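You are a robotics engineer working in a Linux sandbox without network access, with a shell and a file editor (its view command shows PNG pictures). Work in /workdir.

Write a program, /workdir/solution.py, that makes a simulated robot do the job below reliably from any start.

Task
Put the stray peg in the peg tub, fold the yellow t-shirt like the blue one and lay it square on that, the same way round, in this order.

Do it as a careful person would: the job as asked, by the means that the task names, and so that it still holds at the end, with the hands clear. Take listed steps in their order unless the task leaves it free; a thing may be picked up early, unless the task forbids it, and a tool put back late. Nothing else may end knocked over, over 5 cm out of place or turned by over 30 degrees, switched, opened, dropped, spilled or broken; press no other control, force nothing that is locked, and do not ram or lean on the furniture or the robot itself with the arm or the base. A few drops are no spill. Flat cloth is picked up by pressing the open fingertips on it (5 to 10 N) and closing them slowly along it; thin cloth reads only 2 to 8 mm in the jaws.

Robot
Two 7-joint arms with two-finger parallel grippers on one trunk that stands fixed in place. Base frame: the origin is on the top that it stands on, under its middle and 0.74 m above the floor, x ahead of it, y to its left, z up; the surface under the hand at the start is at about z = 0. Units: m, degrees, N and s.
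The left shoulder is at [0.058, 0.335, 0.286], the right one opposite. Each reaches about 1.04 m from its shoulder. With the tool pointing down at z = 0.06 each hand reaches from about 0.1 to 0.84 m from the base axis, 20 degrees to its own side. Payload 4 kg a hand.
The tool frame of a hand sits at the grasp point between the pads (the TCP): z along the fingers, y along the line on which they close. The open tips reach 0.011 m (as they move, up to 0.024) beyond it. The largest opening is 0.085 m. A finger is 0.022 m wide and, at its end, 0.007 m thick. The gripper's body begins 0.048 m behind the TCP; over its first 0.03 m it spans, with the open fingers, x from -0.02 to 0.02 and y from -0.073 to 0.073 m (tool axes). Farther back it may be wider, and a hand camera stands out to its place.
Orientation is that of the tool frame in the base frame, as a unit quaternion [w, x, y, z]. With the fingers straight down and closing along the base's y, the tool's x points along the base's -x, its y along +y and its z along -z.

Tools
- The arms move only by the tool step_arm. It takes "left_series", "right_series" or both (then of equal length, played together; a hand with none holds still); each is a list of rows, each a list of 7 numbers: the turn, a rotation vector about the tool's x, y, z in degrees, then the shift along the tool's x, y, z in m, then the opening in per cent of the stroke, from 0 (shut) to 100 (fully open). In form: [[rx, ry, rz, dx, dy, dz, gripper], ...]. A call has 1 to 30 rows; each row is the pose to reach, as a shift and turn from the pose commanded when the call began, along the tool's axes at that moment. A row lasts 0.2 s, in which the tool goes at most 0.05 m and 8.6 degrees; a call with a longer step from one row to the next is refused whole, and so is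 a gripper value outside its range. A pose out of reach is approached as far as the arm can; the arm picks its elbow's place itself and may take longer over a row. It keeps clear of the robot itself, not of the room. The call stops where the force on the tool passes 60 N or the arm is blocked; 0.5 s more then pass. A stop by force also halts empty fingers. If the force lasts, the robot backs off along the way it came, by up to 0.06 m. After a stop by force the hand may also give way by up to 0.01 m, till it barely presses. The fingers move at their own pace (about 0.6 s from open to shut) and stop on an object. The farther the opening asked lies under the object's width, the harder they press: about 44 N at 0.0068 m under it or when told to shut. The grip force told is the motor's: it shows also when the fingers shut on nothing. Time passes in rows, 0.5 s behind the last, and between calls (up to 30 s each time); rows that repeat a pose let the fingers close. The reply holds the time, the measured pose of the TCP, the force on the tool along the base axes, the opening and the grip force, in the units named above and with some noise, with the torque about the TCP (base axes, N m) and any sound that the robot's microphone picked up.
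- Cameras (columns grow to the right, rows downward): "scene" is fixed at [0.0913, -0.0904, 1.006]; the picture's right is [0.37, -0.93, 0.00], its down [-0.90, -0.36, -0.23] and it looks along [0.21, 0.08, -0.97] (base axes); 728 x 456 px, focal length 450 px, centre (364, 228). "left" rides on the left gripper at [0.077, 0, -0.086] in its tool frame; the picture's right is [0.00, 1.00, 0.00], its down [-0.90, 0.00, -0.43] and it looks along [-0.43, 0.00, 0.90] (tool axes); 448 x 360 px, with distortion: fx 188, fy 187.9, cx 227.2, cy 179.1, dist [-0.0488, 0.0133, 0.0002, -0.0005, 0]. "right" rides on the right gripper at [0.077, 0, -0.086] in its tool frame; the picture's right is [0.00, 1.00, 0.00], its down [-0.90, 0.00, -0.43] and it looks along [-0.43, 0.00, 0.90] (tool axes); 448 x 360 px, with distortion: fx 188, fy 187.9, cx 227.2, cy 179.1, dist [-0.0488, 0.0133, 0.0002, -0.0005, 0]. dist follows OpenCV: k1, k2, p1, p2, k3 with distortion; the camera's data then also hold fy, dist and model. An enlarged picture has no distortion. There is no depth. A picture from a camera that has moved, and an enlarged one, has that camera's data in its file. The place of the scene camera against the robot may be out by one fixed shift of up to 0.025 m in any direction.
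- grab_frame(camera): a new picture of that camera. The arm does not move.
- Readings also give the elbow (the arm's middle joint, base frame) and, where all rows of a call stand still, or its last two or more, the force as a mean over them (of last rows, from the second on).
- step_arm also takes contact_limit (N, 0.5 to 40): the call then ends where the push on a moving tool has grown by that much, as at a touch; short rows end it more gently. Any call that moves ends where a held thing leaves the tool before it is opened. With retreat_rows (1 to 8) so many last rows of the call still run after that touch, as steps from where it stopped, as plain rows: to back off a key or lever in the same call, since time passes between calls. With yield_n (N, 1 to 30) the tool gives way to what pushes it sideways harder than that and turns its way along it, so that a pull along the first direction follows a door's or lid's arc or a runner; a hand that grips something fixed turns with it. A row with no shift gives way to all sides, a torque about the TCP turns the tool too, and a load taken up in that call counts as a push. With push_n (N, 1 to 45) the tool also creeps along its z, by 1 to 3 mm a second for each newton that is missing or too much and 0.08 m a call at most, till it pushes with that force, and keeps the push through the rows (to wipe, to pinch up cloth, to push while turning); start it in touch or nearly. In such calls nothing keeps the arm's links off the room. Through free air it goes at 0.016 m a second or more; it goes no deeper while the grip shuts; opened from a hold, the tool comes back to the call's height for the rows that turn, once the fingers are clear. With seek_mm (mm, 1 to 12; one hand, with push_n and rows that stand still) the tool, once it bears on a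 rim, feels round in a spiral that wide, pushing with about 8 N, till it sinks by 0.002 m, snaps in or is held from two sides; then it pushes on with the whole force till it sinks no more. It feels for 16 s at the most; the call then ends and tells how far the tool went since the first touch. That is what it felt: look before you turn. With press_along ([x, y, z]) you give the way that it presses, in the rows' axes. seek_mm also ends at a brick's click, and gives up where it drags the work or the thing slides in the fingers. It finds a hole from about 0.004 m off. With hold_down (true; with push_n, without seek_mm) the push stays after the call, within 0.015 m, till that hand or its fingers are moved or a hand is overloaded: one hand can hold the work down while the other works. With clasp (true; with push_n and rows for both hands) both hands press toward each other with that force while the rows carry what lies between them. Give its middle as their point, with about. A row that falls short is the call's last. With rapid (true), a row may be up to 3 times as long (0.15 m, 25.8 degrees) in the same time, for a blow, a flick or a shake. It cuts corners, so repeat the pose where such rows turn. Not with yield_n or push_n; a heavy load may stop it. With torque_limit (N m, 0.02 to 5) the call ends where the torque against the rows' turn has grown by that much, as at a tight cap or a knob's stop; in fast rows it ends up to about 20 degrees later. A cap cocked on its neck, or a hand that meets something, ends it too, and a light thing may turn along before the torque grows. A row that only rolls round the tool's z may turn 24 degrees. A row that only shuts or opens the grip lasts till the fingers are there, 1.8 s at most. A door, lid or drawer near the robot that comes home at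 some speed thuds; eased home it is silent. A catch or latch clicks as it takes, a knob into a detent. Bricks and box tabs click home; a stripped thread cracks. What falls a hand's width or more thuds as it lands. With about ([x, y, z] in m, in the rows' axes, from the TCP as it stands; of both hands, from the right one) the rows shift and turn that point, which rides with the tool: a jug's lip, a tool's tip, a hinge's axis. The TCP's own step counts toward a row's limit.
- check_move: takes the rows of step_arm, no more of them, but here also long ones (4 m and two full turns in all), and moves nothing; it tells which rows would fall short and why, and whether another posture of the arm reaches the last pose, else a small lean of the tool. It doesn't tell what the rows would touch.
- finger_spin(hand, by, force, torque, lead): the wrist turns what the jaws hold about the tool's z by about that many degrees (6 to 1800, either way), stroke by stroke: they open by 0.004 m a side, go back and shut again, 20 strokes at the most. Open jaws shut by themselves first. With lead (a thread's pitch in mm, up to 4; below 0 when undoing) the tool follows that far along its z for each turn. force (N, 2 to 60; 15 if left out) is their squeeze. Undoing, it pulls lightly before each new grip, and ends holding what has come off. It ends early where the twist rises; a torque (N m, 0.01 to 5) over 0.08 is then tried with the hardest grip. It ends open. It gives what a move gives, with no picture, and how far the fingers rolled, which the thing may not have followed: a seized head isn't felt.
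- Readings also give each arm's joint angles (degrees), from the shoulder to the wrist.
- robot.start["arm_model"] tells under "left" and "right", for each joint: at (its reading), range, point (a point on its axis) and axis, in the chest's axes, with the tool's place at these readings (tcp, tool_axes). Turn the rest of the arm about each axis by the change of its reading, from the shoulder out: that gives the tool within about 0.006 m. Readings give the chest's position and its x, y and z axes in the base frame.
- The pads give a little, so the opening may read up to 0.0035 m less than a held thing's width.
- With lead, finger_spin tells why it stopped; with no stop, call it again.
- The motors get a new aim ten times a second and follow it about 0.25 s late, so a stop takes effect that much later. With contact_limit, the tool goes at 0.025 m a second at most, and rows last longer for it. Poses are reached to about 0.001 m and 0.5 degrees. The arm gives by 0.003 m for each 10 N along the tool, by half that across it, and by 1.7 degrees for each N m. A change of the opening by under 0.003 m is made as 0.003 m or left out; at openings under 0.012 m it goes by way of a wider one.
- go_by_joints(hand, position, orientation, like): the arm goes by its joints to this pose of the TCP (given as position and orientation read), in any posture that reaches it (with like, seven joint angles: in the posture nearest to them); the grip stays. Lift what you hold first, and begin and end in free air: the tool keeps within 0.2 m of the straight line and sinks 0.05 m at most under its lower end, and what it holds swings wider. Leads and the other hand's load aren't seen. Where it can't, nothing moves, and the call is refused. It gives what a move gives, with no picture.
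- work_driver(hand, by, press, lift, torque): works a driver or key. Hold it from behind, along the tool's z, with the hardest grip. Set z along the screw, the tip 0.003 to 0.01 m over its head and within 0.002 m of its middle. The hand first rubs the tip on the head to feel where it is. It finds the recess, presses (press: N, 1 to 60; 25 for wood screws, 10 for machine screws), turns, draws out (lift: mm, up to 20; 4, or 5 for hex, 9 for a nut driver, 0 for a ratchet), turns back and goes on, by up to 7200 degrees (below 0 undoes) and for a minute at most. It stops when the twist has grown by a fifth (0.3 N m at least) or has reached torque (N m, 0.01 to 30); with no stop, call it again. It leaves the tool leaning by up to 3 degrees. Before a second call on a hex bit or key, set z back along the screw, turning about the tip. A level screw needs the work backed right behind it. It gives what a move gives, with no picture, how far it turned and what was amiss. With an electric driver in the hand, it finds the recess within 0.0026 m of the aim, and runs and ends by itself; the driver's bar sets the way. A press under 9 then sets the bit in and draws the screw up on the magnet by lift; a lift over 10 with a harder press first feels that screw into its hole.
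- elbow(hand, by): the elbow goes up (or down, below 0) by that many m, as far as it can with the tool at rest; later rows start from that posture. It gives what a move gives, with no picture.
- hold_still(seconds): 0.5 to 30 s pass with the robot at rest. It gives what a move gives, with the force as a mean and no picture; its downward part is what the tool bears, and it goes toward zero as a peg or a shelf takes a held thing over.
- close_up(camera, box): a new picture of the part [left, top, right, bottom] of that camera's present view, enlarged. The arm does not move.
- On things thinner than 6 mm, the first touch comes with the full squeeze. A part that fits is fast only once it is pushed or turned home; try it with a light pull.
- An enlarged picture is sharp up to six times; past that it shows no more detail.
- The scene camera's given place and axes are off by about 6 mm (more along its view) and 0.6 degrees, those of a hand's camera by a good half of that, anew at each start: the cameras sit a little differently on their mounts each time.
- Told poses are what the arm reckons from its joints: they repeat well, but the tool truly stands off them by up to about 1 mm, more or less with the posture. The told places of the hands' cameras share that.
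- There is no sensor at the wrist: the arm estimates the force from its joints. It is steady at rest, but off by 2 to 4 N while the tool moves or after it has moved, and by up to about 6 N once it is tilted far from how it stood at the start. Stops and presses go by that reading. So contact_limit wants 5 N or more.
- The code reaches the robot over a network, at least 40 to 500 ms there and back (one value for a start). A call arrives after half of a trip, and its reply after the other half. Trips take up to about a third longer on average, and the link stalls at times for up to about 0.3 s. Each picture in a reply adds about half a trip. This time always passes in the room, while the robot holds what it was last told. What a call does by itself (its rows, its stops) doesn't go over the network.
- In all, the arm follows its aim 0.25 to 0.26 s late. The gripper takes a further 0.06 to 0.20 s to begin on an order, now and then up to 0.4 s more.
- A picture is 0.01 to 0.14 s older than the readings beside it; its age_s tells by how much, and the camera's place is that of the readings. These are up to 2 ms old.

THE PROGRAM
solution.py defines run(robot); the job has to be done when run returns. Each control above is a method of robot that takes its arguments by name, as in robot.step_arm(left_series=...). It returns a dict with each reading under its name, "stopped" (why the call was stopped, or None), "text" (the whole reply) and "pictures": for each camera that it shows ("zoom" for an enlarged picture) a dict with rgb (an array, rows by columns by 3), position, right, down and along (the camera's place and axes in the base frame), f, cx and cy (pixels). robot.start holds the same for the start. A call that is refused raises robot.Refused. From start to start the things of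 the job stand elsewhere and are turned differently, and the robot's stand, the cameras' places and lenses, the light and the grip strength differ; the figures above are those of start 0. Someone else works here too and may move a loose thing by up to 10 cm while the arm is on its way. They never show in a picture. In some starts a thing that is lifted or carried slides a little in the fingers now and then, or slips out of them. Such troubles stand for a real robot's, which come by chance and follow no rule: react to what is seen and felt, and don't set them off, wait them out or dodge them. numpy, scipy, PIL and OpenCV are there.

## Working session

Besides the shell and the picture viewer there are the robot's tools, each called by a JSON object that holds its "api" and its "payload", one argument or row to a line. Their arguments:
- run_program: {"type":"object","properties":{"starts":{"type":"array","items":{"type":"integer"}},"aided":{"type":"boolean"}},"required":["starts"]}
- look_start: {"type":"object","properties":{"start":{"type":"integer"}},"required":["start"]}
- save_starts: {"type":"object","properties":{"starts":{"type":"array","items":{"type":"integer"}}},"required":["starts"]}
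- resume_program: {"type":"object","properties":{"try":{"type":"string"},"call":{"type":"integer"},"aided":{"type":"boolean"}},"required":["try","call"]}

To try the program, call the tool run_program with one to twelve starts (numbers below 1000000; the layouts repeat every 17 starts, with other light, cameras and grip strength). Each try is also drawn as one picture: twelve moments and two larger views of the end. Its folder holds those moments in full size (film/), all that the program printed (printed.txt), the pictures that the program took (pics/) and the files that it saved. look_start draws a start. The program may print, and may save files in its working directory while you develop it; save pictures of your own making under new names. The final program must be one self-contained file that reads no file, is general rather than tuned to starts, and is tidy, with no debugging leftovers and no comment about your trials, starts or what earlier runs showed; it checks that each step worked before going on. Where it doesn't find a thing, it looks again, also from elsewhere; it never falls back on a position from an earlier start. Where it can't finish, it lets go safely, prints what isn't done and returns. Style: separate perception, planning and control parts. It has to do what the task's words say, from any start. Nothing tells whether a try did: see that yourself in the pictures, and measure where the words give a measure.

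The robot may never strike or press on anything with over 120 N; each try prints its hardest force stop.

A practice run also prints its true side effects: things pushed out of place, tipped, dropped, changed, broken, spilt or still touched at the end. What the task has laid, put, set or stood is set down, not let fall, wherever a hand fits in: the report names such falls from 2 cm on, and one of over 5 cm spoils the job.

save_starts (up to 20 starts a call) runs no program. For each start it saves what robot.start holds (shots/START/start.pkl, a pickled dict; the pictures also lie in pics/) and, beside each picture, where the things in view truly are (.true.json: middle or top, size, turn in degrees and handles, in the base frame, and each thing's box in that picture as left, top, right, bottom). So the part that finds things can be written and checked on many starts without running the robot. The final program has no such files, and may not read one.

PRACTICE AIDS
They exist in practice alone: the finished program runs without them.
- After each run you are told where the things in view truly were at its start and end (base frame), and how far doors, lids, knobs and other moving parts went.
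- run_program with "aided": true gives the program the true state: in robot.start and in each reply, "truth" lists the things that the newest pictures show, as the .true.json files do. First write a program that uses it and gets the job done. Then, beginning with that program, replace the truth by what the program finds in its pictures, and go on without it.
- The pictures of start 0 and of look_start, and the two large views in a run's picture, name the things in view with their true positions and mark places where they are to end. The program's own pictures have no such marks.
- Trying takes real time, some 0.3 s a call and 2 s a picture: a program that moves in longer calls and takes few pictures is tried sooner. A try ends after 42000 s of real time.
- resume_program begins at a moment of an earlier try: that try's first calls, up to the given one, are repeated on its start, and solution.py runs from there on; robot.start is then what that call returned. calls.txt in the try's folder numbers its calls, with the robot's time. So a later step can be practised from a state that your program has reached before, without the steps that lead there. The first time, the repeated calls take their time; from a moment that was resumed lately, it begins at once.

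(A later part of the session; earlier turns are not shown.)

```bash
cd /workdir && ls && wc -l src/* && cat build.py && cat dev/s5.py && cat src/dbg.py && cat src/00_head.py src/10_camera.py
```

```text
build.py
dev
pics
runs
shots
solution.py
src
start0
  161 src/00_head.py
  135 src/10_camera.py
  193 src/11_relief.py
  121 src/12_things.py
  175 src/13_shirt.py
   91 src/20_reach.py
  151 src/21_spread.py
  111 src/22_fold.py
  150 src/30_control.py
   32 src/31_eyes.py
  180 src/40_job.py
  244 src/41_cloth.py
   34 src/dbg.py
 1778 total
"""build.py [final] [extra.py]: join src/NN_*.py into solution.py"""
import sys,glob,re
final='final' in sys.argv
parts=[open(f).read() for f in sorted(glob.glob('/workdir/src/[0-9]*.py'))]
if final:
    s=''.join(parts); s=''.join(l for l in s.splitlines(True) if '# DBG' not in l)
else:
    s=''.join(parts)+'\n\n'+open('/workdir/src/dbg.py').read()+''.join(open(f).read() for f in sys.argv[1:] if f.endswith('.py'))
compile(s,'solution.py','exec'); open('/workdir/solution.py','w').write(s); print(len(s.splitlines()),'lines')
def run(robot):
    job=Job(Spy(robot)); job.survey()
    try:
        job.stow_peg()
        log('RESULT',job.fold_and_stack())
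    except Failure as f: log('FAILURE',f)
    job.watch((0.35,0.3)); log('TRUTH',_TRUTH.get('yellow t-shirt'),_TRUTH.get('folded blue t-shirt'))
    log('done')
import time as _time, pickle as _pickle
_T0 = _time.time(); _log = open('log.txt', 'w')
def log(*a): print(*a, file=_log, flush=True)
def note(s, hs):
    st = s.state
    extra = [l for l in st['text'].split('\n') if 'as much as was asked' not in l and not l.startswith(('time', 'left_', 'right_', 'chest', 'left joints', 'right joints', 'stops so', 'hardest press'))]
    log(f"  [{st['time']:.1f} {_time.time()-_T0:.0f}s]", *[f"| {h[0]} {np.round(s.position(h),3)} s{s.aim[h].side:.0f} l{np.round(s.aim[h].lean)} d{np.round((s.position(h)-s.aim[h].p)*1000)} g{s.gap(h)*1000:.1f} F{st[h+'_contact_force']} e{st[h+'_elbow'][1]:.2f}" for h in hs], *(['\n    >>', extra, [st[h+'_joint angles'] for h in hs]] if extra else []))
import dataclasses as _dc
def _plain(o):
    if _dc.is_dataclass(o): return {'__c': type(o).__name__, **{f.name: _plain(getattr(o, f.name)) for f in _dc.fields(o)}}
    if isinstance(o, dict): return {k: _plain(v) for k, v in o.items()}
    if isinstance(o, (list, tuple)): return [_plain(v) for v in o]
    if isinstance(o, np.ndarray) and o.ndim == 3 and o.shape[2] == 3 and o.size > 9000: return np.clip(o + .5, 0, 255).astype('u1')
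    return o
def dump(name, obj): _pickle.dump(_plain(obj), open(name + '.pkl', 'wb'))
_N = [0]; _TRUTH = {}
class Spy:
    def __init__(s, r): s._r = r
    def __getattr__(s, k):
        f = getattr(s._r, k)
        if k not in ('grab_frame', 'close_up'): return f
        def g(**kw):
            r = f(**kw)
            for t in r.get('truth', []):
                if 'centre' in t: _TRUTH[t['name']] = t
            return r
        return g
def snapshot(job, plates, relief):
    _N[0] += 1; t = _TRUTH.get('yellow t-shirt', {})
    dump('look%02d' % _N[0], dict(plates=plates, relief=relief, layout=job.layout, truth=dict(_TRUTH), laid=job.laid, floor=job.floor, time=job.arms.state['time']))
    log('LOOK', _N[0], 'area %.3f' % relief.area, 'open', t.get('lies_open'), 'floor', job.floor.round(4))
def held_snapshot(job):
    job.eyes.robot.grab_frame(camera='scene'); t = _TRUTH.get('yellow t-shirt')
    log('HELD span %.3f' % job.span(), [round(job.arms.gap(h) * 1000, 1) for h in HANDS], t and {h: np.round(length(np.array(t['own_corners'] + [t['neck']]) - job.arms.position(h)) * 100).astype(int).tolist() for h in HANDS})
"""Put the stray peg in its tub, then fold the yellow t-shirt like the blue one and lay it on that.

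Parts: geometry, perception, planning, control, and the job itself. Units are metres and degrees,
in the robot's base frame.
"""
import itertools
from dataclasses import dataclass, field, replace
from functools import cached_property

import cv2
import numpy as np
from scipy import ndimage
from scipy.optimize import least_squares, minimize
from scipy.spatial.distance import cdist
from scipy.spatial.transform import Rotation


# ======================================================================================
# Geometry
# ======================================================================================

HANDS = ("left", "right")
OTHER = {"left": "right", "right": "left"}
OUTWARD = {"left": 1, "right": -1}
SHOULDER = {"left": np.array([0.06, 0.335, 0.286]), "right": np.array([0.06, -0.335, 0.286])}
UPPER_ARM, FOREARM, HAND_LENGTH = 0.421, 0.314, 0.31
STROKE = 0.085


class Failure(Exception):
    """The job cannot go on."""


def vec(*values):
    return np.array(values, float)


def at(xy, z):
    return vec(xy[0], xy[1], z)


def length(v):
    return np.linalg.norm(v, axis=-1)


def unit(v):
    return np.asarray(v, float) / np.maximum(length(v), 1e-9)[..., None]


def wrap(angle):
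    return (angle + 180) % 360 - 180


def bearing(v):
    return float(np.degrees(np.arctan2(v[1], v[0])))


def heading(angle):
    return vec(np.cos(np.radians(angle)), np.sin(np.radians(angle)))


def left_of(v):
    return vec(-v[1], v[0])


def excess(x):
    return np.maximum(x, 0)


@dataclass
class Frame:
    """A place on the table with a direction; local coordinates are (ahead, to the left)."""
    origin: np.ndarray
    angle: float

    @property
    def axes(self):
        return np.array([heading(self.angle), heading(self.angle + 90)])

    def world(self, local):
        return self.origin + np.asarray(local) @ self.axes

    def local(self, world):
        return (np.asarray(world) - self.origin) @ self.axes.T


@dataclass
class Box(Frame):
    """A rectangular thing on the table; size is (along its direction, across it)."""
    size: np.ndarray
    top: float = 0.0

    def distance(self, points):
        """Distance of points from the outline, below zero inside."""
        d = np.abs(self.local(points)) - self.size / 2
        return length(excess(d)) + np.minimum(d.max(-1), 0)


@dataclass
class Pose:
    """A hand's pose. side is the bearing of its camera from the TCP; lean is the tilt of the
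    fingers from straight down, as a vector toward where their tips point."""
    p: np.ndarray
    side: float
    lean: np.ndarray
    gap: float

    @property
    def rotation(self):
        return tilt(self.lean) * Rotation.from_euler("xz", [180, self.side], degrees=True)

    def toward(self, other, t):
        return Pose(self.p + (other.p - self.p) * t, self.side + (other.side - self.side) * t,
                    self.lean + (other.lean - self.lean) * t, other.gap)


def tilt(lean):
    return Rotation.from_rotvec(lean @ vec([0, -1, 0], [1, 0, 0]), degrees=True)


def finger_axis(lean):
    angle = np.radians(length(lean))[..., None]
    return np.concatenate([np.radians(lean) * np.sinc(angle / np.pi), -np.cos(angle)], -1)


def arm_points(hand, p, lean):
    """Elbow and wrist of an arm that holds its elbow high."""
    wrist = p - HAND_LENGTH * finger_axis(lean)
    span = length(wrist - SHOULDER[hand])[..., None]
    along = (wrist - SHOULDER[hand]) / span
    cosine = np.clip((UPPER_ARM ** 2 + span ** 2 - FOREARM ** 2) / (2 * UPPER_ARM * span), -1, 1)
    up = unit(vec(0, 0, 1) - along[..., 2:] * along)
    return SHOULDER[hand] + UPPER_ARM * (cosine * along + np.sqrt(1 - cosine ** 2) * up), wrist


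def arm_strain(hand, p, lean):
    """Zero where the arm reaches the pose with ease, else a measure of how far it is from that."""
    elbow, wrist = arm_points(hand, p, lean)
    span = length(wrist - SHOULDER[hand])
    bend = np.degrees(np.arccos(np.clip((unit(wrist - elbow) * finger_axis(lean)).sum(-1), -1, 1)))
    cramped = excess(0.28 - span) + excess(span - 0.715) + excess(-0.08 - elbow[..., 0])
    if hand == "right":
        cramped = cramped + excess(np.minimum(-0.365, p[..., 1] - 0.02) - elbow[..., 1])
    return 200 * cramped + excess(bend - 106) + excess(22 - bend)


LEANS = np.array([v for v in itertools.product(np.arange(-72.0, 73, 2), repeat=2) if np.hypot(*v) <= 72])


def easy_lean(hand, p, wish=(0, 0)):
    """The lean nearest to the wish with which the arm reaches p."""
    wish = np.array(wish, float)
    if arm_strain(hand, p, wish) == 0:
        return wish
    return LEANS[np.argmin(20 * arm_strain(hand, p, LEANS) + length(LEANS - wish))]


def neutral_side(hand, p, lean):
    """The side in the middle of the wrist's range of roll."""
    out = p - HAND_LENGTH * finger_axis(lean) - SHOULDER[hand]
    return np.degrees(np.arctan2(out[..., 1], out[..., 0]))


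# ======================================================================================
# Perception: cameras
# ======================================================================================

@dataclass
class View:
    """A picture of a hand's camera; axes holds the picture's right, down and along."""
    hand: str
    rgb: np.ndarray
    position: np.ndarray
    axes: np.ndarray
    focal: np.ndarray
    centre: np.ndarray
    distortion: np.ndarray

    @classmethod
    def of(cls, hand, picture):
        axes = np.array([picture[k] for k in ("right", "down", "along")], float)
        return cls(hand, np.asarray(picture["rgb"]), np.array(picture["position"], float), axes,
                   vec(picture["f"], picture.get("fy", picture["f"])), vec(picture["cx"], picture["cy"]),
                   np.array(picture.get("dist", np.zeros(5)), float))

    def balanced(self, gains):
        return replace(self, rgb=np.minimum(self.rgb * gains, 255).astype("f4"))

    def corrected(self, mounting):
        """The view once its camera's mounting error (a shift and a turn) is allowed for."""
        error = mounting[self.hand]
        return replace(self, position=self.position + error[:3] @ self.axes,
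                       axes=Rotation.from_rotvec(error[3:], degrees=True).as_matrix() @ self.axes)

    def project(self, points):
        q = (points - self.position) @ self.axes.T
        xy = q[..., :2] / np.maximum(q[..., 2:], 1e-3)
        if self.distortion.any():
            k1, k2, p1, p2, k3 = self.distortion
            r = np.minimum((xy * xy).sum(-1, keepdims=True), 4)
            xy = xy * (1 + r * (k1 + r * (k2 + r * k3)) + 2 * (xy @ vec(p2, p1))[..., None]) + r * vec(p2, p1)
        return xy * self.focal + self.centre

    def sample(self, image, points):
        """What the image, or a map made of it, holds where the points show."""
        return cv2.remap(image, self.project(points).astype("f4"), None, cv2.INTER_CUBIC)

    def shows(self, points):
        """Which points lie in the picture and above the part of it that the fingers hide."""
        pixel, q = self.project(points), (points - self.position) @ self.axes.T
        inside = (pixel > 1).all(-1) & (pixel < vec(*self.rgb.shape[1::-1]) - 2).all(-1)
        return inside & (q[..., 1] < 0.13 * q[..., 2])


@dataclass
class Grid:
    """A raster over the table, seen from above with x up and y to the left."""
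    corner: np.ndarray
    shape: tuple
    cell: float

    @classmethod
    def over(cls, low, high, cell):
        return cls(np.array(high, float), tuple(np.ceil(np.subtract(high, low) / cell).astype(int)), cell)

    def place(self, index):
        return self.corner - self.cell * np.asarray(index, float)

    def index(self, xy):
        return (self.corner - np.asarray(xy)) / self.cell

    @cached_property
    def cells(self):
        return self.place(np.moveaxis(np.indices(self.shape), 0, -1))

    def points(self, z=0.0):
        return np.dstack([self.cells, np.full(self.shape, z)])

    def read(self, image, xy):
        index = np.moveaxis(self.index(xy), -1, 0)
        return ndimage.map_coordinates(image.astype("f4", copy=False), index, order=1, mode="nearest")


def log_grey(rgb):
    return np.log(rgb.astype("f4") @ np.array([0.5, 0.4, 0.1], "f4") + 10)


def blur(image, sigma):
    return cv2.GaussianBlur(np.asarray(image, "f4"), (0, 0), sigma)


def spots(view, grid, z):
    """Distinctive spots of a view: their rays in the camera's axes, rough places and descriptors."""
    points = grid.points(z)
    grey = view.sample(log_grey(view.rgb), points)
    colours = Colours(np.clip(view.sample(view.rgb, points), 0, 255))
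    seen = morph(view.shows(points), cv2.MORPH_ERODE, 7) & morph(~colours.grey, cv2.MORPH_OPEN, 2)
    detail = blur(grey, 0.8) - blur(grey, 8)
    detail = np.clip(128 + 45 * detail / np.sqrt(blur(detail ** 2, 10) + 0.04 ** 2), 0, 255)
    found, descriptors = cv2.SIFT_create(contrastThreshold=0.03).detectAndCompute(detail.astype("u1"), seen.astype("u1"))
    if len(found) < 2:
        return None
    places = grid.place([k.pt[::-1] for k in found])
    rays = unit(np.c_[places, np.full(len(places), z)] - view.position) @ view.axes.T
    return rays, places, descriptors


def calibrate(views, grid):
    """Both cameras' mounting errors: those with which rays to the same spots meet best."""
    found = [spots(v, grid, 0.02) for v in views]
    pairs = []
    for i, j in itertools.combinations([k for k, f in enumerate(found) if f], 2):
        (rays_i, places_i, marks_i), (rays_j, places_j, marks_j) = found[i], found[j]
        if length(views[i].position - views[j].position) < 0.05:
            continue
        near = (length(places_i[:, None] - places_j) < 0.05).astype("u1")
        matches = [m for m in cv2.BFMatcher().knnMatch(marks_i, marks_j, 2, mask=near) if len(m) == 2]
        good = [a for a, b in matches if a.distance < min(0.75 * b.distance, 260)]
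        if len(good) >= 5:
            pairs.append((i, j, rays_i[[m.queryIdx for m in good]], rays_j[[m.trainIdx for m in good]]))
    spread = vec(0.0035, 0.0035, 0.0045, 0.3, 0.3, 0.3)

    def mounting(x):
        return dict(zip(HANDS, x.reshape(2, 6) * spread))

    def misses(x):
        fixed = [v.corrected(mounting(x)) for v in views]
        return np.concatenate([[]] + [unit(np.cross(a @ fixed[i].axes, b @ fixed[j].axes))
                                      @ (fixed[i].position - fixed[j].position) for i, j, a, b in pairs])

    x = np.zeros(12)
    for scale in (0.008, 0.004, 0.002, 0.001, 0.001, 0.001):
        weights = 1 / (1 + (misses(x) / scale) ** 2) / (2 * scale)
        x = least_squares(lambda y: np.r_[weights * misses(y), y], x, method="lm").x
    log('calib', [(i, j, len(a)) for i, j, a, b in pairs], np.round(x, 1), 'inl', (abs(misses(x)) < .0015).sum(), len(misses(x)), np.median(abs(misses(x))))  # DBG
    return mounting(x)
```

```bash
cd /workdir && cat src/11_relief.py src/12_things.py
```

```text
# ======================================================================================
# Perception: the table from above
# ======================================================================================

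TABLE_GREY = vec(130, 124, 104)
STEP = 0.003  # between the points of an outline


class Colours:
    """Sorts the pixels of a balanced picture by what they may show."""

    def __init__(self, rgb):
        self.rgb = blur(rgb, 0.7) + 4
        r, g, b = np.moveaxis(self.rgb, -1, 0)
        self.warm, self.deep = np.log(r / g), np.log(g / b)
        self.vivid = self.deep + (g - b) / 100
        self.yellow = (self.vivid > 1.5) & (self.warm > 0.08 * self.deep) & (self.warm < 0.28 + 0.11 * self.deep)
        self.red = self.warm > 0.42 + 0.3 * self.deep
        self.blue = (self.warm < -0.15) & (self.deep < 0.15)
        self.grey = (np.abs(self.warm - 0.22 * self.deep) < 0.14) & (self.deep < 0.9) & (g > 45) & ~self.yellow


def disc(radius):
    size = 2 * int(round(radius)) + 1
    return cv2.getStructuringElement(cv2.MORPH_ELLIPSE, (size, size))


def morph(mask, operation, radius):
    return cv2.morphologyEx(mask.astype("u1"), operation, disc(radius)) > 0


def blobs(mask, least=1):
    """The connected parts of a mask with at least so many cells, largest first."""
    _, labels, stats, _ = cv2.connectedComponentsWithStats(mask.astype("u1"))
    sizes = stats[:, cv2.CC_STAT_AREA]
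    return [labels == k for k in np.argsort(-sizes) if k and sizes[k] >= least]


def largest(mask):
    parts = blobs(mask)
    return parts[0] if parts else np.zeros_like(mask)


def enclosing_box(grid, mask, top=0.0):
    """The smallest box round a mask, directed along its longer side."""
    middle, size, angle = cv2.minAreaRect(np.argwhere(mask).astype("f4"))
    size = (np.array(size) + 1) * grid.cell
    return Box(grid.place(middle), angle + 90 * (size[1] > size[0]), np.sort(size)[::-1], top)


@dataclass
class Plate:
    """What a camera sees from one place (eye), drawn as if all of it lay on the table."""
    grid: Grid
    rgb: np.ndarray
    seen: np.ndarray
    eye: np.ndarray

    @classmethod
    def of(cls, views, grid):
        """Join views from one place; close-ups count for more than the whole picture."""
        points = grid.points()
        total, weights = np.zeros(points.shape, "f4"), np.zeros(grid.shape, "f4")
        for view in views:
            pixel = length(view.position - points.mean((0, 1))) / view.focal[0]
            sharp = blur(view.rgb, max(0.3, 0.45 * grid.cell / pixel))
            inside = cv2.distanceTransform(view.shows(points).astype("u1"), cv2.DIST_L2, 3)
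            weight = np.minimum(inside, 5) * (view.focal[0] / 200) ** 6
            total += weight[..., None] * view.sample(sharp, points)
            weights += weight
        return cls(grid, np.clip(total / np.maximum(weights, 1e-6)[..., None], 0, 255), weights > 0, views[0].position)

    def lifted(self, image, grid, z):
        """An image of this plate drawn on another grid, as if all of it lay at the height z."""
        stretch = np.asarray(self.eye[2] / (self.eye[2] - z))[..., None]
        index = self.grid.index(self.eye[:2] + (grid.cells - self.eye[:2]) * stretch)
        return cv2.remap(np.asarray(image, "f4"), index[..., ::-1].astype("f4"), None, cv2.INTER_LINEAR)


@dataclass
class Relief:
    """Where a cloth lies, how high it is there, and how it looks from straight above."""
    grid: Grid
    mask: np.ndarray
    height: np.ndarray
    rgb: np.ndarray

    @property
    def area(self):
        return self.mask.sum() * self.grid.cell ** 2

    @property
    def points(self):
        return self.grid.cells[self.mask]

    @cached_property
    def outline(self):
        """Evenly spaced points along the edge, counter-clockwise."""
        contours, _ = cv2.findContours(self.mask.astype("u1"), cv2.RETR_EXTERNAL, cv2.CHAIN_APPROX_NONE)
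        edge = self.grid.place(max(contours, key=len)[:, 0, ::-1])
        edge = ndimage.gaussian_filter1d(edge, 1.5, axis=0, mode="wrap")
        edge = np.vstack([edge, edge[:1]])
        run = np.r_[0, np.cumsum(length(np.diff(edge, axis=0)))]
        return np.stack([np.interp(np.arange(0, run[-1], STEP), run, e) for e in edge.T], -1)


def smoothed_costs(costs, step, jump):
    """Sum the costs of the levels along rows and columns, with penalties for changing level."""
    total = np.zeros_like(costs)
    for axis, way in itertools.product((1, 2), (1, -1)):
        run = np.zeros_like(np.moveaxis(costs, axis, 0)[0])
        for cost, out in zip(np.moveaxis(costs, axis, 0)[::way], np.moveaxis(total, axis, 0)[::way]):
            run -= run.min(0)
            best = np.minimum(run, jump)
            best[1:] = np.minimum(best[1:], run[:-1] + step)
            best[:-1] = np.minimum(best[:-1], run[1:] + step)
            run = cost + best
            out += run
    return total


def weave(plate, mask):
    """The fine pattern of the cloth in the mask, as far as it changes from left to right."""
    inner = morph(mask, cv2.MORPH_ERODE, 1).astype("f4")

    def mean(image, across, along):
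        total, weight = (cv2.GaussianBlur(i, (0, 0), across, sigmaY=along) for i in (image * inner, inner))
        return total / (weight + 1e-4)

    grey = log_grey(plate.rgb)
    detail = (mean(grey, 0.7, 0.7) - mean(grey, 2.5, 0.7)) * inner
    return detail / np.sqrt(mean(detail ** 2, 2, 2) + 1e-6)


def relief_of(plates, masks, highest):
    """Measure a cloth that shows in the masks of two plates, by matching its weave level by level."""
    base = plates[0].grid
    places = base.cells[masks[0] & masks[1]]
    grid = Grid.over(places.min(0) - 0.03, places.max(0) + 0.03, base.cell)
    layers = [np.dstack([weave(p, m), m]) for p, m in zip(plates, masks)]
    levels = np.arange(-0.015, highest, 0.002)
    costs = np.empty((len(levels), *grid.shape), "f4")
    for k, z in enumerate(levels):
        a, b = (p.lifted(layer, grid, z) for p, layer in zip(plates, layers))
        costs[k] = 0.15 * np.maximum(a[..., 1], b[..., 1]) - blur(a[..., 0] * b[..., 0], 1.8)
    costs = smoothed_costs(costs, 0.3, 3.5)
    best = costs.argmin(0).clip(1, len(levels) - 2)
    below, here, above = (np.take_along_axis(costs, best[None] + k, 0)[0] for k in (-1, 0, 1))
    height = levels[best] + 0.002 * np.clip(0.5 * (below - above) / (below - 2 * here + above + 1e-6), -1, 1)
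    height = cv2.medianBlur(height.astype("f4"), 5)
    mask = np.logical_and(*(p.lifted(m, grid, height) > 0.5 for p, m in zip(plates, masks)))
    mask = ndimage.binary_fill_holes(largest(morph(mask, cv2.MORPH_OPEN, 2)))
    return Relief(grid, mask, height, sum(p.lifted(p.rgb, grid, height) for p in plates) / 2)


def lowest_plane(relief):
    """The plane (slopes in x and y, and height at the origin) on which a spread cloth seems to lie."""
    inner = morph(relief.mask, cv2.MORPH_ERODE, 4)
    places, heights = relief.grid.cells[inner][::20], relief.height[inner][::20] - 0.004
    middle = places.mean(0)

    def misfit(plane):
        above = heights - (places - middle) @ plane[:2] - plane[2]
        return np.where(above > 0, 0.12 * above, -0.88 * above).mean() + 0.2 * plane[:2] @ plane[:2] + 4 * plane[2] ** 2

    plane = minimize(misfit, np.zeros(3), method="Powell").x
    return np.r_[plane[:2], plane[2] - middle @ plane[:2]]


def rescaled(grid, error, eye):
    """The grid that is right for things whose heights, seen from eye, were measured too high by error."""
    scale = eye[2] / (eye[2] - error)
    return Grid(eye[:2] + (grid.corner - eye[:2]) * scale, grid.shape, grid.cell * scale)


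def levelled(relief, floor, eye):
    """The relief with what is left of the cameras' errors taken out, so that the floor lies at z = 0."""
    error = relief.grid.cells @ floor[:2] + floor[2]
    return replace(relief, grid=rescaled(relief.grid, error[relief.mask].mean(), eye), height=relief.height - error)


def shirt_mask(plate):
    """Where the yellow shirt shows, its print included."""
    colours, cell = Colours(plate.rgb), plate.grid.cell
    shirt = largest(morph(colours.yellow & plate.seen, cv2.MORPH_OPEN, 0.003 / cell))
    for patch in blobs(colours.red & morph(shirt, cv2.MORPH_CLOSE, 0.03 / cell), 10):
        rim = morph(patch, cv2.MORPH_DILATE, 0.006 / cell) & ~patch
        if shirt[rim].mean() > 0.3 and patch.sum() * cell ** 2 < 0.003:
            shirt |= patch
    shirt |= (colours.rgb.min(-1) > 150) & morph(shirt, cv2.MORPH_CLOSE, 0.012 / cell)
    return ndimage.binary_fill_holes(morph(shirt, cv2.MORPH_CLOSE, 0.003 / cell))


def colour_gains(plates):
    """Factors for red, green and blue that give the table its usual grey in a camera's pictures."""
    table = np.concatenate([p.rgb[largest(Colours(p.rgb).grey & p.seen)] for p in plates])
    return TABLE_GREY / np.median(table, 0) if len(table) > 1000 else np.ones(3)


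def table_top(plates):
    """The part of the table that the plates show, as a box; its edges run along the base's axes."""
    grid = plates[0].grid
    top = largest(sum(morph(Colours(p.rgb).grey & p.seen, cv2.MORPH_OPEN, 0.012 / grid.cell) for p in plates) > 0)
    x, y = np.where(top, np.moveaxis(grid.cells, -1, 0), np.nan)
    columns, rows = top.any(0), top.any(1)
    low = vec(-0.1, np.median(np.nanmin(y[rows], 1)))
    high = vec(np.median(np.nanmax(x[:, columns], 0)), np.percentile(np.nanmax(y[rows], 1), 75))
    return Box((low + high) / 2, 0.0, high - low)


def find_box(plate, table, colour, top, sides):
    """The largest thing of a colour that shows whole and whose sides lie in the given range."""
    grid = plate.grid
    mask = plate.lifted(getattr(Colours(plate.rgb), colour), grid, top) > 0.5
    seen = morph(plate.lifted(plate.seen, grid, top) > 0.5, cv2.MORPH_ERODE, 2)
    mask = morph(mask & (table.distance(grid.cells) < 0.02), cv2.MORPH_CLOSE, 0.004 / grid.cell)
    for part in blobs(morph(ndimage.binary_fill_holes(mask), cv2.MORPH_OPEN, 0.008 / grid.cell), 20):
        box = enclosing_box(grid, part, top)
        fills = part.sum() * grid.cell ** 2 > 0.72 * box.size.prod()
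        if fills and seen[part].all() and sides[0] < box.size[1] and box.size[0] < sides[1]:
            return box
    return None


def find_tub(plate, table):
    return find_box(plate, table, "red", 0.04, (0.07, 0.2))


def find_tub_below(plate, known):
    """The tub seen from close above, where the fingers may hide a part of it, or None."""
    grid = plate.grid
    red = plate.lifted(Colours(plate.rgb).red & plate.seen, grid, known.top) > 0.5
    red = largest(morph(ndimage.binary_fill_holes(morph(red, cv2.MORPH_CLOSE, 8)), cv2.MORPH_OPEN, 6))
    if red.sum() * grid.cell ** 2 < 0.55 * known.size.prod():
        return None
    box = enclosing_box(grid, red, known.top)
    hidden = morph(plate.lifted(plate.seen, grid, known.top) < 0.5, cv2.MORPH_DILATE, 4) & red
    options = []
    for angle in (box.angle, box.angle + 90):
        frame = Frame(box.origin, angle)
        extent = np.ptp(frame.local(grid.cells[red]), axis=0)
        toward = frame.local(grid.cells[hidden]).mean(0) if hidden.any() else np.zeros(2)
        missing = (known.size - extent) * (np.abs(toward) > 0.25 * extent)
        misfit = np.abs(known.size - extent - excess(missing)).max() + 0.1 * excess(missing).sum()
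        options.append((misfit, angle, frame.world(np.sign(toward) * excess(missing) / 2)))
    misfit, angle, origin = min(options, key=lambda option: option[0])
    return Box(origin, angle, known.size, known.top) if misfit < 0.022 else None


def find_pile(plate, table):
    return find_box(plate, table, "blue", 0.04, (0.15, 0.32))


def slim_things(grid, mask, allowed):
    """The peg-shaped parts of a mask that lie wholly where they are allowed to, each with its box."""
    mask = morph(morph(mask, cv2.MORPH_CLOSE, 0.003 / grid.cell), cv2.MORPH_OPEN, 0.003 / grid.cell)
    for part in blobs(mask, 0.0005 / grid.cell ** 2):
        box = enclosing_box(grid, part, 0.01)
        fills = part.sum() * grid.cell ** 2 > 0.6 * box.size.prod()
        if fills and allowed[part].all() and 0.055 < box.size[0] < 0.1 and 0.008 < box.size[1] < 0.032:
            yield part, replace(box, angle=bearing(np.linalg.eigh(np.cov(grid.cells[part].T))[1][:, 1]))


def find_peg(plate, table):
    """The wooden peg where it lies on the bare table, or None. Its tone sets it off, also in shade."""
    grid, colours = plate.grid, Colours(plate.lifted(plate.rgb, plate.grid, 0.007))
    tone = colours.warm - 0.2 * colours.deep
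    bare = (colours.grey & plate.seen).astype("f4")
    tone = tone - blur(tone * bare, 0.025 / grid.cell) / (blur(bare, 0.025 / grid.cell) + 1e-4)
    allowed = morph(plate.seen, cv2.MORPH_ERODE, 0.008 / grid.cell) & (table.distance(grid.cells) < 0)
    coloured = (colours.yellow & (colours.vivid > 2.2)) | colours.red | colours.blue
    coloured = morph(morph(coloured, cv2.MORPH_OPEN, 0.005 / grid.cell), cv2.MORPH_DILATE, 0.003 / grid.cell)
    plain = (colours.grey | (np.abs(tone) < 0.08)) & ~coloured
    best, peg = 0.1, None
    for least in (0.07, 0.1, 0.13):
        for part, box in slim_things(grid, (tone > least) & ~coloured, allowed):
            rim = np.abs(box.distance(grid.cells) - 0.009) < 0.003
            merit = (min(0.2, np.median(tone[part])) - 0.3 * (1 - plain[rim].mean()) - 0.05 * (1 - colours.grey[rim].mean())
                     - 5 * excess(box.size[1] - 0.02) - 2 * abs(box.size[0] - 0.072))
            log('   cand', least, box.origin.round(3), box.size.round(3), np.median(tone[part]).round(2), plain[rim].mean().round(2), colours.grey[rim].mean().round(2), merit.round(2))  # DBG
            if merit > best:
                best, peg = merit, box
    return peg


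def peg_in_tub(plate, tub):
    """Whether something peg-shaped, yellower than the tub, lies in it."""
    grid, colours = plate.grid, Colours(plate.rgb)
    inside = tub.distance(grid.cells) < -0.004
    tone = plate.lifted(colours.warm - 0.6 * colours.deep, grid, 0.012)
    return any(True for _ in slim_things(grid, inside & (tone < np.median(tone[inside]) - 0.15), inside))


def measure_pile(plates, floor):
    """The top shirt of the pile as a box directed from its collar to its fold, or None."""
    masks = [ndimage.binary_fill_holes(largest(morph(Colours(p.rgb).blue & p.seen, cv2.MORPH_CLOSE, 2)))
             for p in plates]
    if (masks[0] & masks[1]).sum() < 1000:
        return None
    relief = relief_of(plates, masks, 0.09)
    top = float(np.median(relief.height[relief.mask]))
    grid = relief.grid
    face = largest(np.logical_and(*(p.lifted(m, grid, top - 0.004) > 0.5 for p, m in zip(plates, masks))))
    error = floor @ (0.35, 0.1, 1)
    grid = rescaled(grid, error, (plates[0].eye + plates[1].eye) / 2)
    box = enclosing_box(grid, face, top - error)
    along, across = box.local(grid.cells[face]).T
    middle = np.abs(across) < 0.02
    if along[middle].max() < -along[middle].min():
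        box = replace(box, angle=wrap(box.angle + 180))
    whole = all(morph(p.seen, cv2.MORPH_ERODE, 3)[m].all() for p, m in zip(plates, masks))
    return box if whole and 0.15 < box.size[1] and box.size[0] < 0.32 else None
```

```bash
cd /workdir && cat src/13_shirt.py src/20_reach.py
```

```text
# ======================================================================================
# Perception: how the shirt lies
# ======================================================================================

SHIRT_LENGTH, HEM_WIDTH = 0.41, 0.305
# The left half of the flat shirt's outline: the origin is between the collar's tips, x points from the hem to there.
PATTERN = {"hem": [(-SHIRT_LENGTH, 0), (-SHIRT_LENGTH, HEM_WIDTH / 2)],
           "side": [(-SHIRT_LENGTH, HEM_WIDTH / 2), (-0.185, 0.156)],
           "sleeve": [(-0.172, 0.19), (-0.1, 0.228), (-0.04, 0.135)],
           "shoulder": [(-0.04, 0.135), (0, 0.052), (-0.008, 0)]}
LANDMARKS = {"hem": vec(-SHIRT_LENGTH, HEM_WIDTH / 2), "sleeve": vec(-0.1, 0.228)}


@dataclass
class Spot:
    """A place on the shirt's edge to pinch, with the direction from there into the cloth."""
    xy: np.ndarray
    inward: np.ndarray
    merit: float = 0.0
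    index: int = 0


def edge_spots(relief):
    """Every point of the outline, with a merit that is high at thin, sharp corners."""
    grid, outline = relief.grid, relief.outline
    mask = relief.mask.astype("f4")
    reach = 0.016 / grid.cell
    cover = blur(mask, reach)
    thickness = grid.read(blur(np.clip(relief.height, 0, 0.05) * mask, reach), outline) / grid.read(cover, outline)
    inward = unit(np.stack([-grid.read(g, outline) for g in np.gradient(cover)], -1))
    sharp = 0.5 - grid.read(cover, outline)
    exposed = 0.5 - grid.read(blur(mask, 2.5 * reach), outline)
    merit = 2 * sharp + 2 * exposed - excess(thickness - 0.006) / 0.03
    inset = np.clip(0.03 * sharp, 0.003, 0.01)[:, None]
    return [Spot(*values) for values in zip(outline + inset * inward, inward, merit, itertools.count())]


def along_polyline(points, step):
    points = np.asarray(points, float)
    run = np.r_[0, np.cumsum(length(np.diff(points, axis=0)))]
    return np.stack([np.interp(np.arange(step / 2, run[-1], step), run, e) for e in points.T], -1)


def edge_distance(relief):
    """The distance from the outline for each cell, below zero on the cloth."""
    inside, outside = (ndimage.distance_transform_edt(m) for m in (relief.mask, ~relief.mask))
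    return blur(outside - inside, 1) * relief.grid.cell


@dataclass
class Fit(Frame):
    """The pattern laid over the shirt; matches tells what share of each of its parts lies on the outline."""
    matches: dict
    misfit: float


def fit_pattern(relief):
    parts = {(name, hand): along_polyline(line, 0.012) * (1, OUTWARD[hand]) for name, line in PATTERN.items() for hand in HANDS}
    points = np.vstack(list(parts.values()))
    weights = np.concatenate([np.full(len(p), 0.5 if name == "sleeve" else 1.0) for (name, _), p in parts.items()])
    distance = edge_distance(relief)

    def gaps(x, local=points):
        return relief.grid.read(distance, Frame(x[:2], 200 * x[2]).world(local + (0.19, 0)))

    def refined(x, scale):
        return least_squares(lambda y: weights * gaps(y), x, loss="cauchy", f_scale=scale, max_nfev=12)

    middle = relief.points.mean(0)
    rough = sorted((refined(np.r_[middle, angle / 200], 0.02) for angle in range(0, 360, 20)), key=lambda r: r.cost)
    x = min((refined(r.x, 0.005) for r in rough[:4]), key=lambda r: r.cost).x
    matches = {key: float((np.abs(gaps(x, p)) < 0.014).mean()) for key, p in parts.items()}
    misfit = float(np.average(np.minimum(np.abs(gaps(x)), 0.03), weights=weights))
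    return Fit(Frame(x[:2], 200 * x[2]).world((0.19, 0)), float(wrap(200 * x[2])), matches, misfit)


def print_place(relief):
    """Where the print on the shirt's front shows, or None."""
    red = morph(Colours(relief.rgb).red & relief.mask, cv2.MORPH_OPEN, 2)
    return relief.grid.cells[red].mean(0) if red.sum() * relief.grid.cell ** 2 > 0.0002 else None


def spot_near(spots, place, reach):
    """The best spot within reach of a place, or None."""
    return max((s for s in spots if length(s.xy - place) < reach), key=lambda s: s.merit, default=None)


def hem_likeness(relief, a, b):
    """Above zero if the outline from corner a to corner b is straight, thin, as long as the hem
    and square at both ends."""
    outline = np.roll(relief.outline, -a.index, 0)
    last = (b.index - a.index) % len(outline)
    chord = outline[last] - outline[0]
    if not (0.235 < length(chord) < 0.33 and last * STEP < 1.25 * length(chord)):
        return -1.0
    inward = left_of(unit(chord))
    bow = (outline[:last] - outline[0]) @ inward
    sides = outline[-36] - outline[0], outline[(last + 36) % len(outline)] - outline[last]
    skew = max(abs(wrap(bearing(side) - bearing(inward))) for side in sides)
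    thickness = np.median(relief.grid.read(relief.height, outline[:last] + 0.015 * inward))
    return min(1 + bow.min() / 0.03, 1 - bow.max() / 0.014, 1 - skew / 22, 1 - thickness / 0.014,
               3 * (min(a.merit, b.merit) - 0.3))


@dataclass
class Sighting:
    """What is made out of the shirt at one look."""
    relief: Relief

    @cached_property
    def spots(self):
        return edge_spots(self.relief)

    @cached_property
    def corners(self):
        """The best corners of the outline, best first."""
        found = []
        for spot in sorted(self.spots, key=lambda s: -s.merit):
            if len(found) < 9 and all(length(spot.xy - other.xy) > 0.055 for other in found):
                found.append(spot)
        return found

    @cached_property
    def fit(self):
        return fit_pattern(self.relief)

    @cached_property
    def face_up(self):
        return print_place(self.relief) is not None

    def landmarks(self, name, reach):
        """The hem's corners or the sleeves' ends by the pattern, left one first; None unless both show."""
        pair = [spot_near(self.spots, self.fit.world(LANDMARKS[name] * (1, OUTWARD[h])), reach) for h in HANDS]
        return pair if all(pair) else None

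    @cached_property
    def hem(self):
        """The hem's corners, first the left one as seen from the hem toward the collar; or None."""
        if self.fit.misfit < 0.011:
            return self.landmarks("hem", 0.045)
        likeness, pair = max(((hem_likeness(self.relief, *pair), pair) for pair in itertools.permutations(self.corners, 2)),
                             key=lambda option: option[0])
        return pair if likeness > 0 else None

    def lies_flat(self):
        """Whether the body lies spread and smooth; a sleeve may be turned in."""
        relief, fit = self.relief, self.fit
        along, across = fit.local(relief.points).T
        heights = relief.height[relief.mask][(np.abs(across) < 0.085) & (along < -0.04) & (along > -0.36)]
        least = {"hem": 0.7, "side": 0.8, "sleeve": 0.0, "shoulder": 0.4}
        log('  flat? mis %.1f ang %.0f' % (fit.misfit * 1000, fit.angle), np.round(list(fit.matches.values()), 1), 'up' if self.face_up else 'down', len(heights) and np.percentile(heights, [50, 90, 98]).round(4))  # DBG
        return (fit.misfit < 0.009 and all(share >= least[name] for (name, _), share in fit.matches.items())
                and np.percentile(heights, 98) < 0.014)


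@dataclass
class Strip(Frame):
    """A shirt whose sides are turned in, measured in the frame in which it lay flat."""
    points: np.ndarray

    @classmethod
    def of(cls, relief, frame):
        return cls(frame.origin, frame.angle, frame.local(relief.points))

    def edges(self, start, end):
        """How far it reaches to the left and to the right between two places along it."""
        across = self.points[(self.points[:, 0] > start) & (self.points[:, 0] < end), 1]
        return vec(across.max(), across.min()) if len(across) else np.zeros(2)

    def ends(self, across, width=0.02):
        """Where it begins and ends along a line."""
        along = self.points[np.abs(self.points[:, 1] - across) < width / 2, 0]
        return vec(along.min(), along.max()) if len(along) else np.zeros(2)


# ======================================================================================
# Planning: where the hands fit
# ======================================================================================

STANDS = np.array([[0, 0, 0.048], [0.06, 0.335, 0.055], [0.06, -0.335, 0.055]])  # x, y and radius
HAND_BALLS = np.array([[0, 0.02, -0.015, 0.02], [0, -0.02, -0.015, 0.02], [0, 0.036, -0.06, 0.028],
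                       [0, -0.036, -0.06, 0.028], [0.078, 0, -0.092, 0.028], [0, 0, -0.12, 0.043],
                       [0, 0, -0.18, 0.046], [0, 0, -0.24, 0.048], [0, 0, -0.3, 0.052]])  # tool frame
RADII = np.r_[HAND_BALLS[:, 3], np.full(5, 0.055), np.full(5, 0.062)]
ROLL_RANGE = 158
COARSE_LEANS = LEANS[(LEANS % 6 == 0).all(1) & (length(LEANS) <= 60)]


@dataclass
class Layout:
    """What stands on the table and has to be kept clear of."""
    table: Box
    tub: Box
    pile: Box

    @property
    def edge(self):
        return self.table.origin[0] + self.table.size[0] / 2

    def from_things(self, points):
        return np.minimum(self.tub.distance(points), self.pile.distance(points))

    @staticmethod
    def from_robot(points):
        return (length(points[..., None, :] - STANDS[:, :2]) - STANDS[:, 2]).min(-1)


def balls(hand, pose):
    """Centres of balls that cover a hand, its forearm and its upper arm; the pose may hold many leans."""
    elbow, wrist = arm_points(hand, pose.p, pose.lean)
    held = pose.p + HAND_BALLS[:, :3] @ np.swapaxes(pose.rotation.as_matrix(), -1, -2)
    links = [np.linspace(a, b, 6, axis=-2)[..., 1:, :] for a, b in ((wrist, elbow), (elbow, SHOULDER[hand]))]
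    return np.concatenate([held, *links], -2)


def room_between(poses):
    """The distance between the two arms at these poses; with many leans, for each pair of them."""
    a, b = (balls(h, poses[h]) for h in HANDS)
    gaps = cdist(a.reshape(-1, 3), b.reshape(-1, 3)).reshape(-1, len(RADII), *b.shape[:-1])
    return np.squeeze((np.moveaxis(gaps, 1, -2) - RADII[:, None] - RADII).min((-2, -1)))


def awkwardness(hand, pose):
    """Zero for a pose that suits the arm and is clear of the stands and the table; about 1 where it fails."""
    centres = balls(hand, pose)[..., :-5, :]
    room = Layout.from_robot(centres[..., :2]) - RADII[:-5] + excess(centres[..., 2] - 0.36)
    room = np.minimum(room.min(-1), (centres[..., 2:, 2] - RADII[2:-5]).min(-1) - 0.015)
    roll = np.abs(pose.side - neutral_side(hand, pose.p, pose.lean))
    return (arm_strain(hand, pose.p, pose.lean) / 4 + excess(0.008 - room) / 0.008
            + excess(roll - ROLL_RANGE + 12) / 12)


def crowding(poses):
    """Zero where the arms are well clear of each other; about 1 where they would meet."""
    return excess(0.027 - room_between(poses)) / 0.02


def paired(poses, pinching=False):
    """Both hands' poses with leans near their own, at which both arms are at ease and clear of each
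    other; and what that costs. While pinching, a lean along the closing line costs more."""
    options, costs = {}, {}
    for hand, q in poses.items():
        leans = np.vstack([q.lean, COARSE_LEANS])
        away = length(leans - q.lean)
        cost = away / 150 + (away / 45) ** 2 + 3 * awkwardness(hand, replace(q, lean=leans))
        cost += pinching * np.abs(leans @ heading(q.side + 90)) / 20
        best = np.argsort(cost)[:90]
        options[hand], costs[hand] = replace(q, lean=leans[best]), cost[best]
    total = costs["left"][:, None] + costs["right"] + 3 * crowding(options)
    chosen = np.unravel_index(total.argmin(), total.shape)
    return {h: replace(poses[h], lean=options[h].lean[k]) for h, k in zip(HANDS, chosen)}, float(total.min())


def grasp_poses(hand, p, closing, gap):
    """Both ways to stand at p with the fingers closing along a bearing, as upright as there is room
    for; each with a cost. A lean along the closing line lifts one fingertip, so it costs more."""
    leans = LEANS[length(LEANS) <= 50]
    neutral = neutral_side(hand, p, vec(0, 0))
    ways = []
    for side in neutral + wrap(closing + vec(90, -90) - neutral):
        cost = (length(leans) / 150 + (length(leans) / 45) ** 2 + np.abs(leans @ heading(closing)) / 20
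                + 3 * awkwardness(hand, Pose(p, side, leans, gap)))
        ways.append((cost.min(), Pose(p, side, leans[np.argmin(cost)], gap)))
    return ways
```

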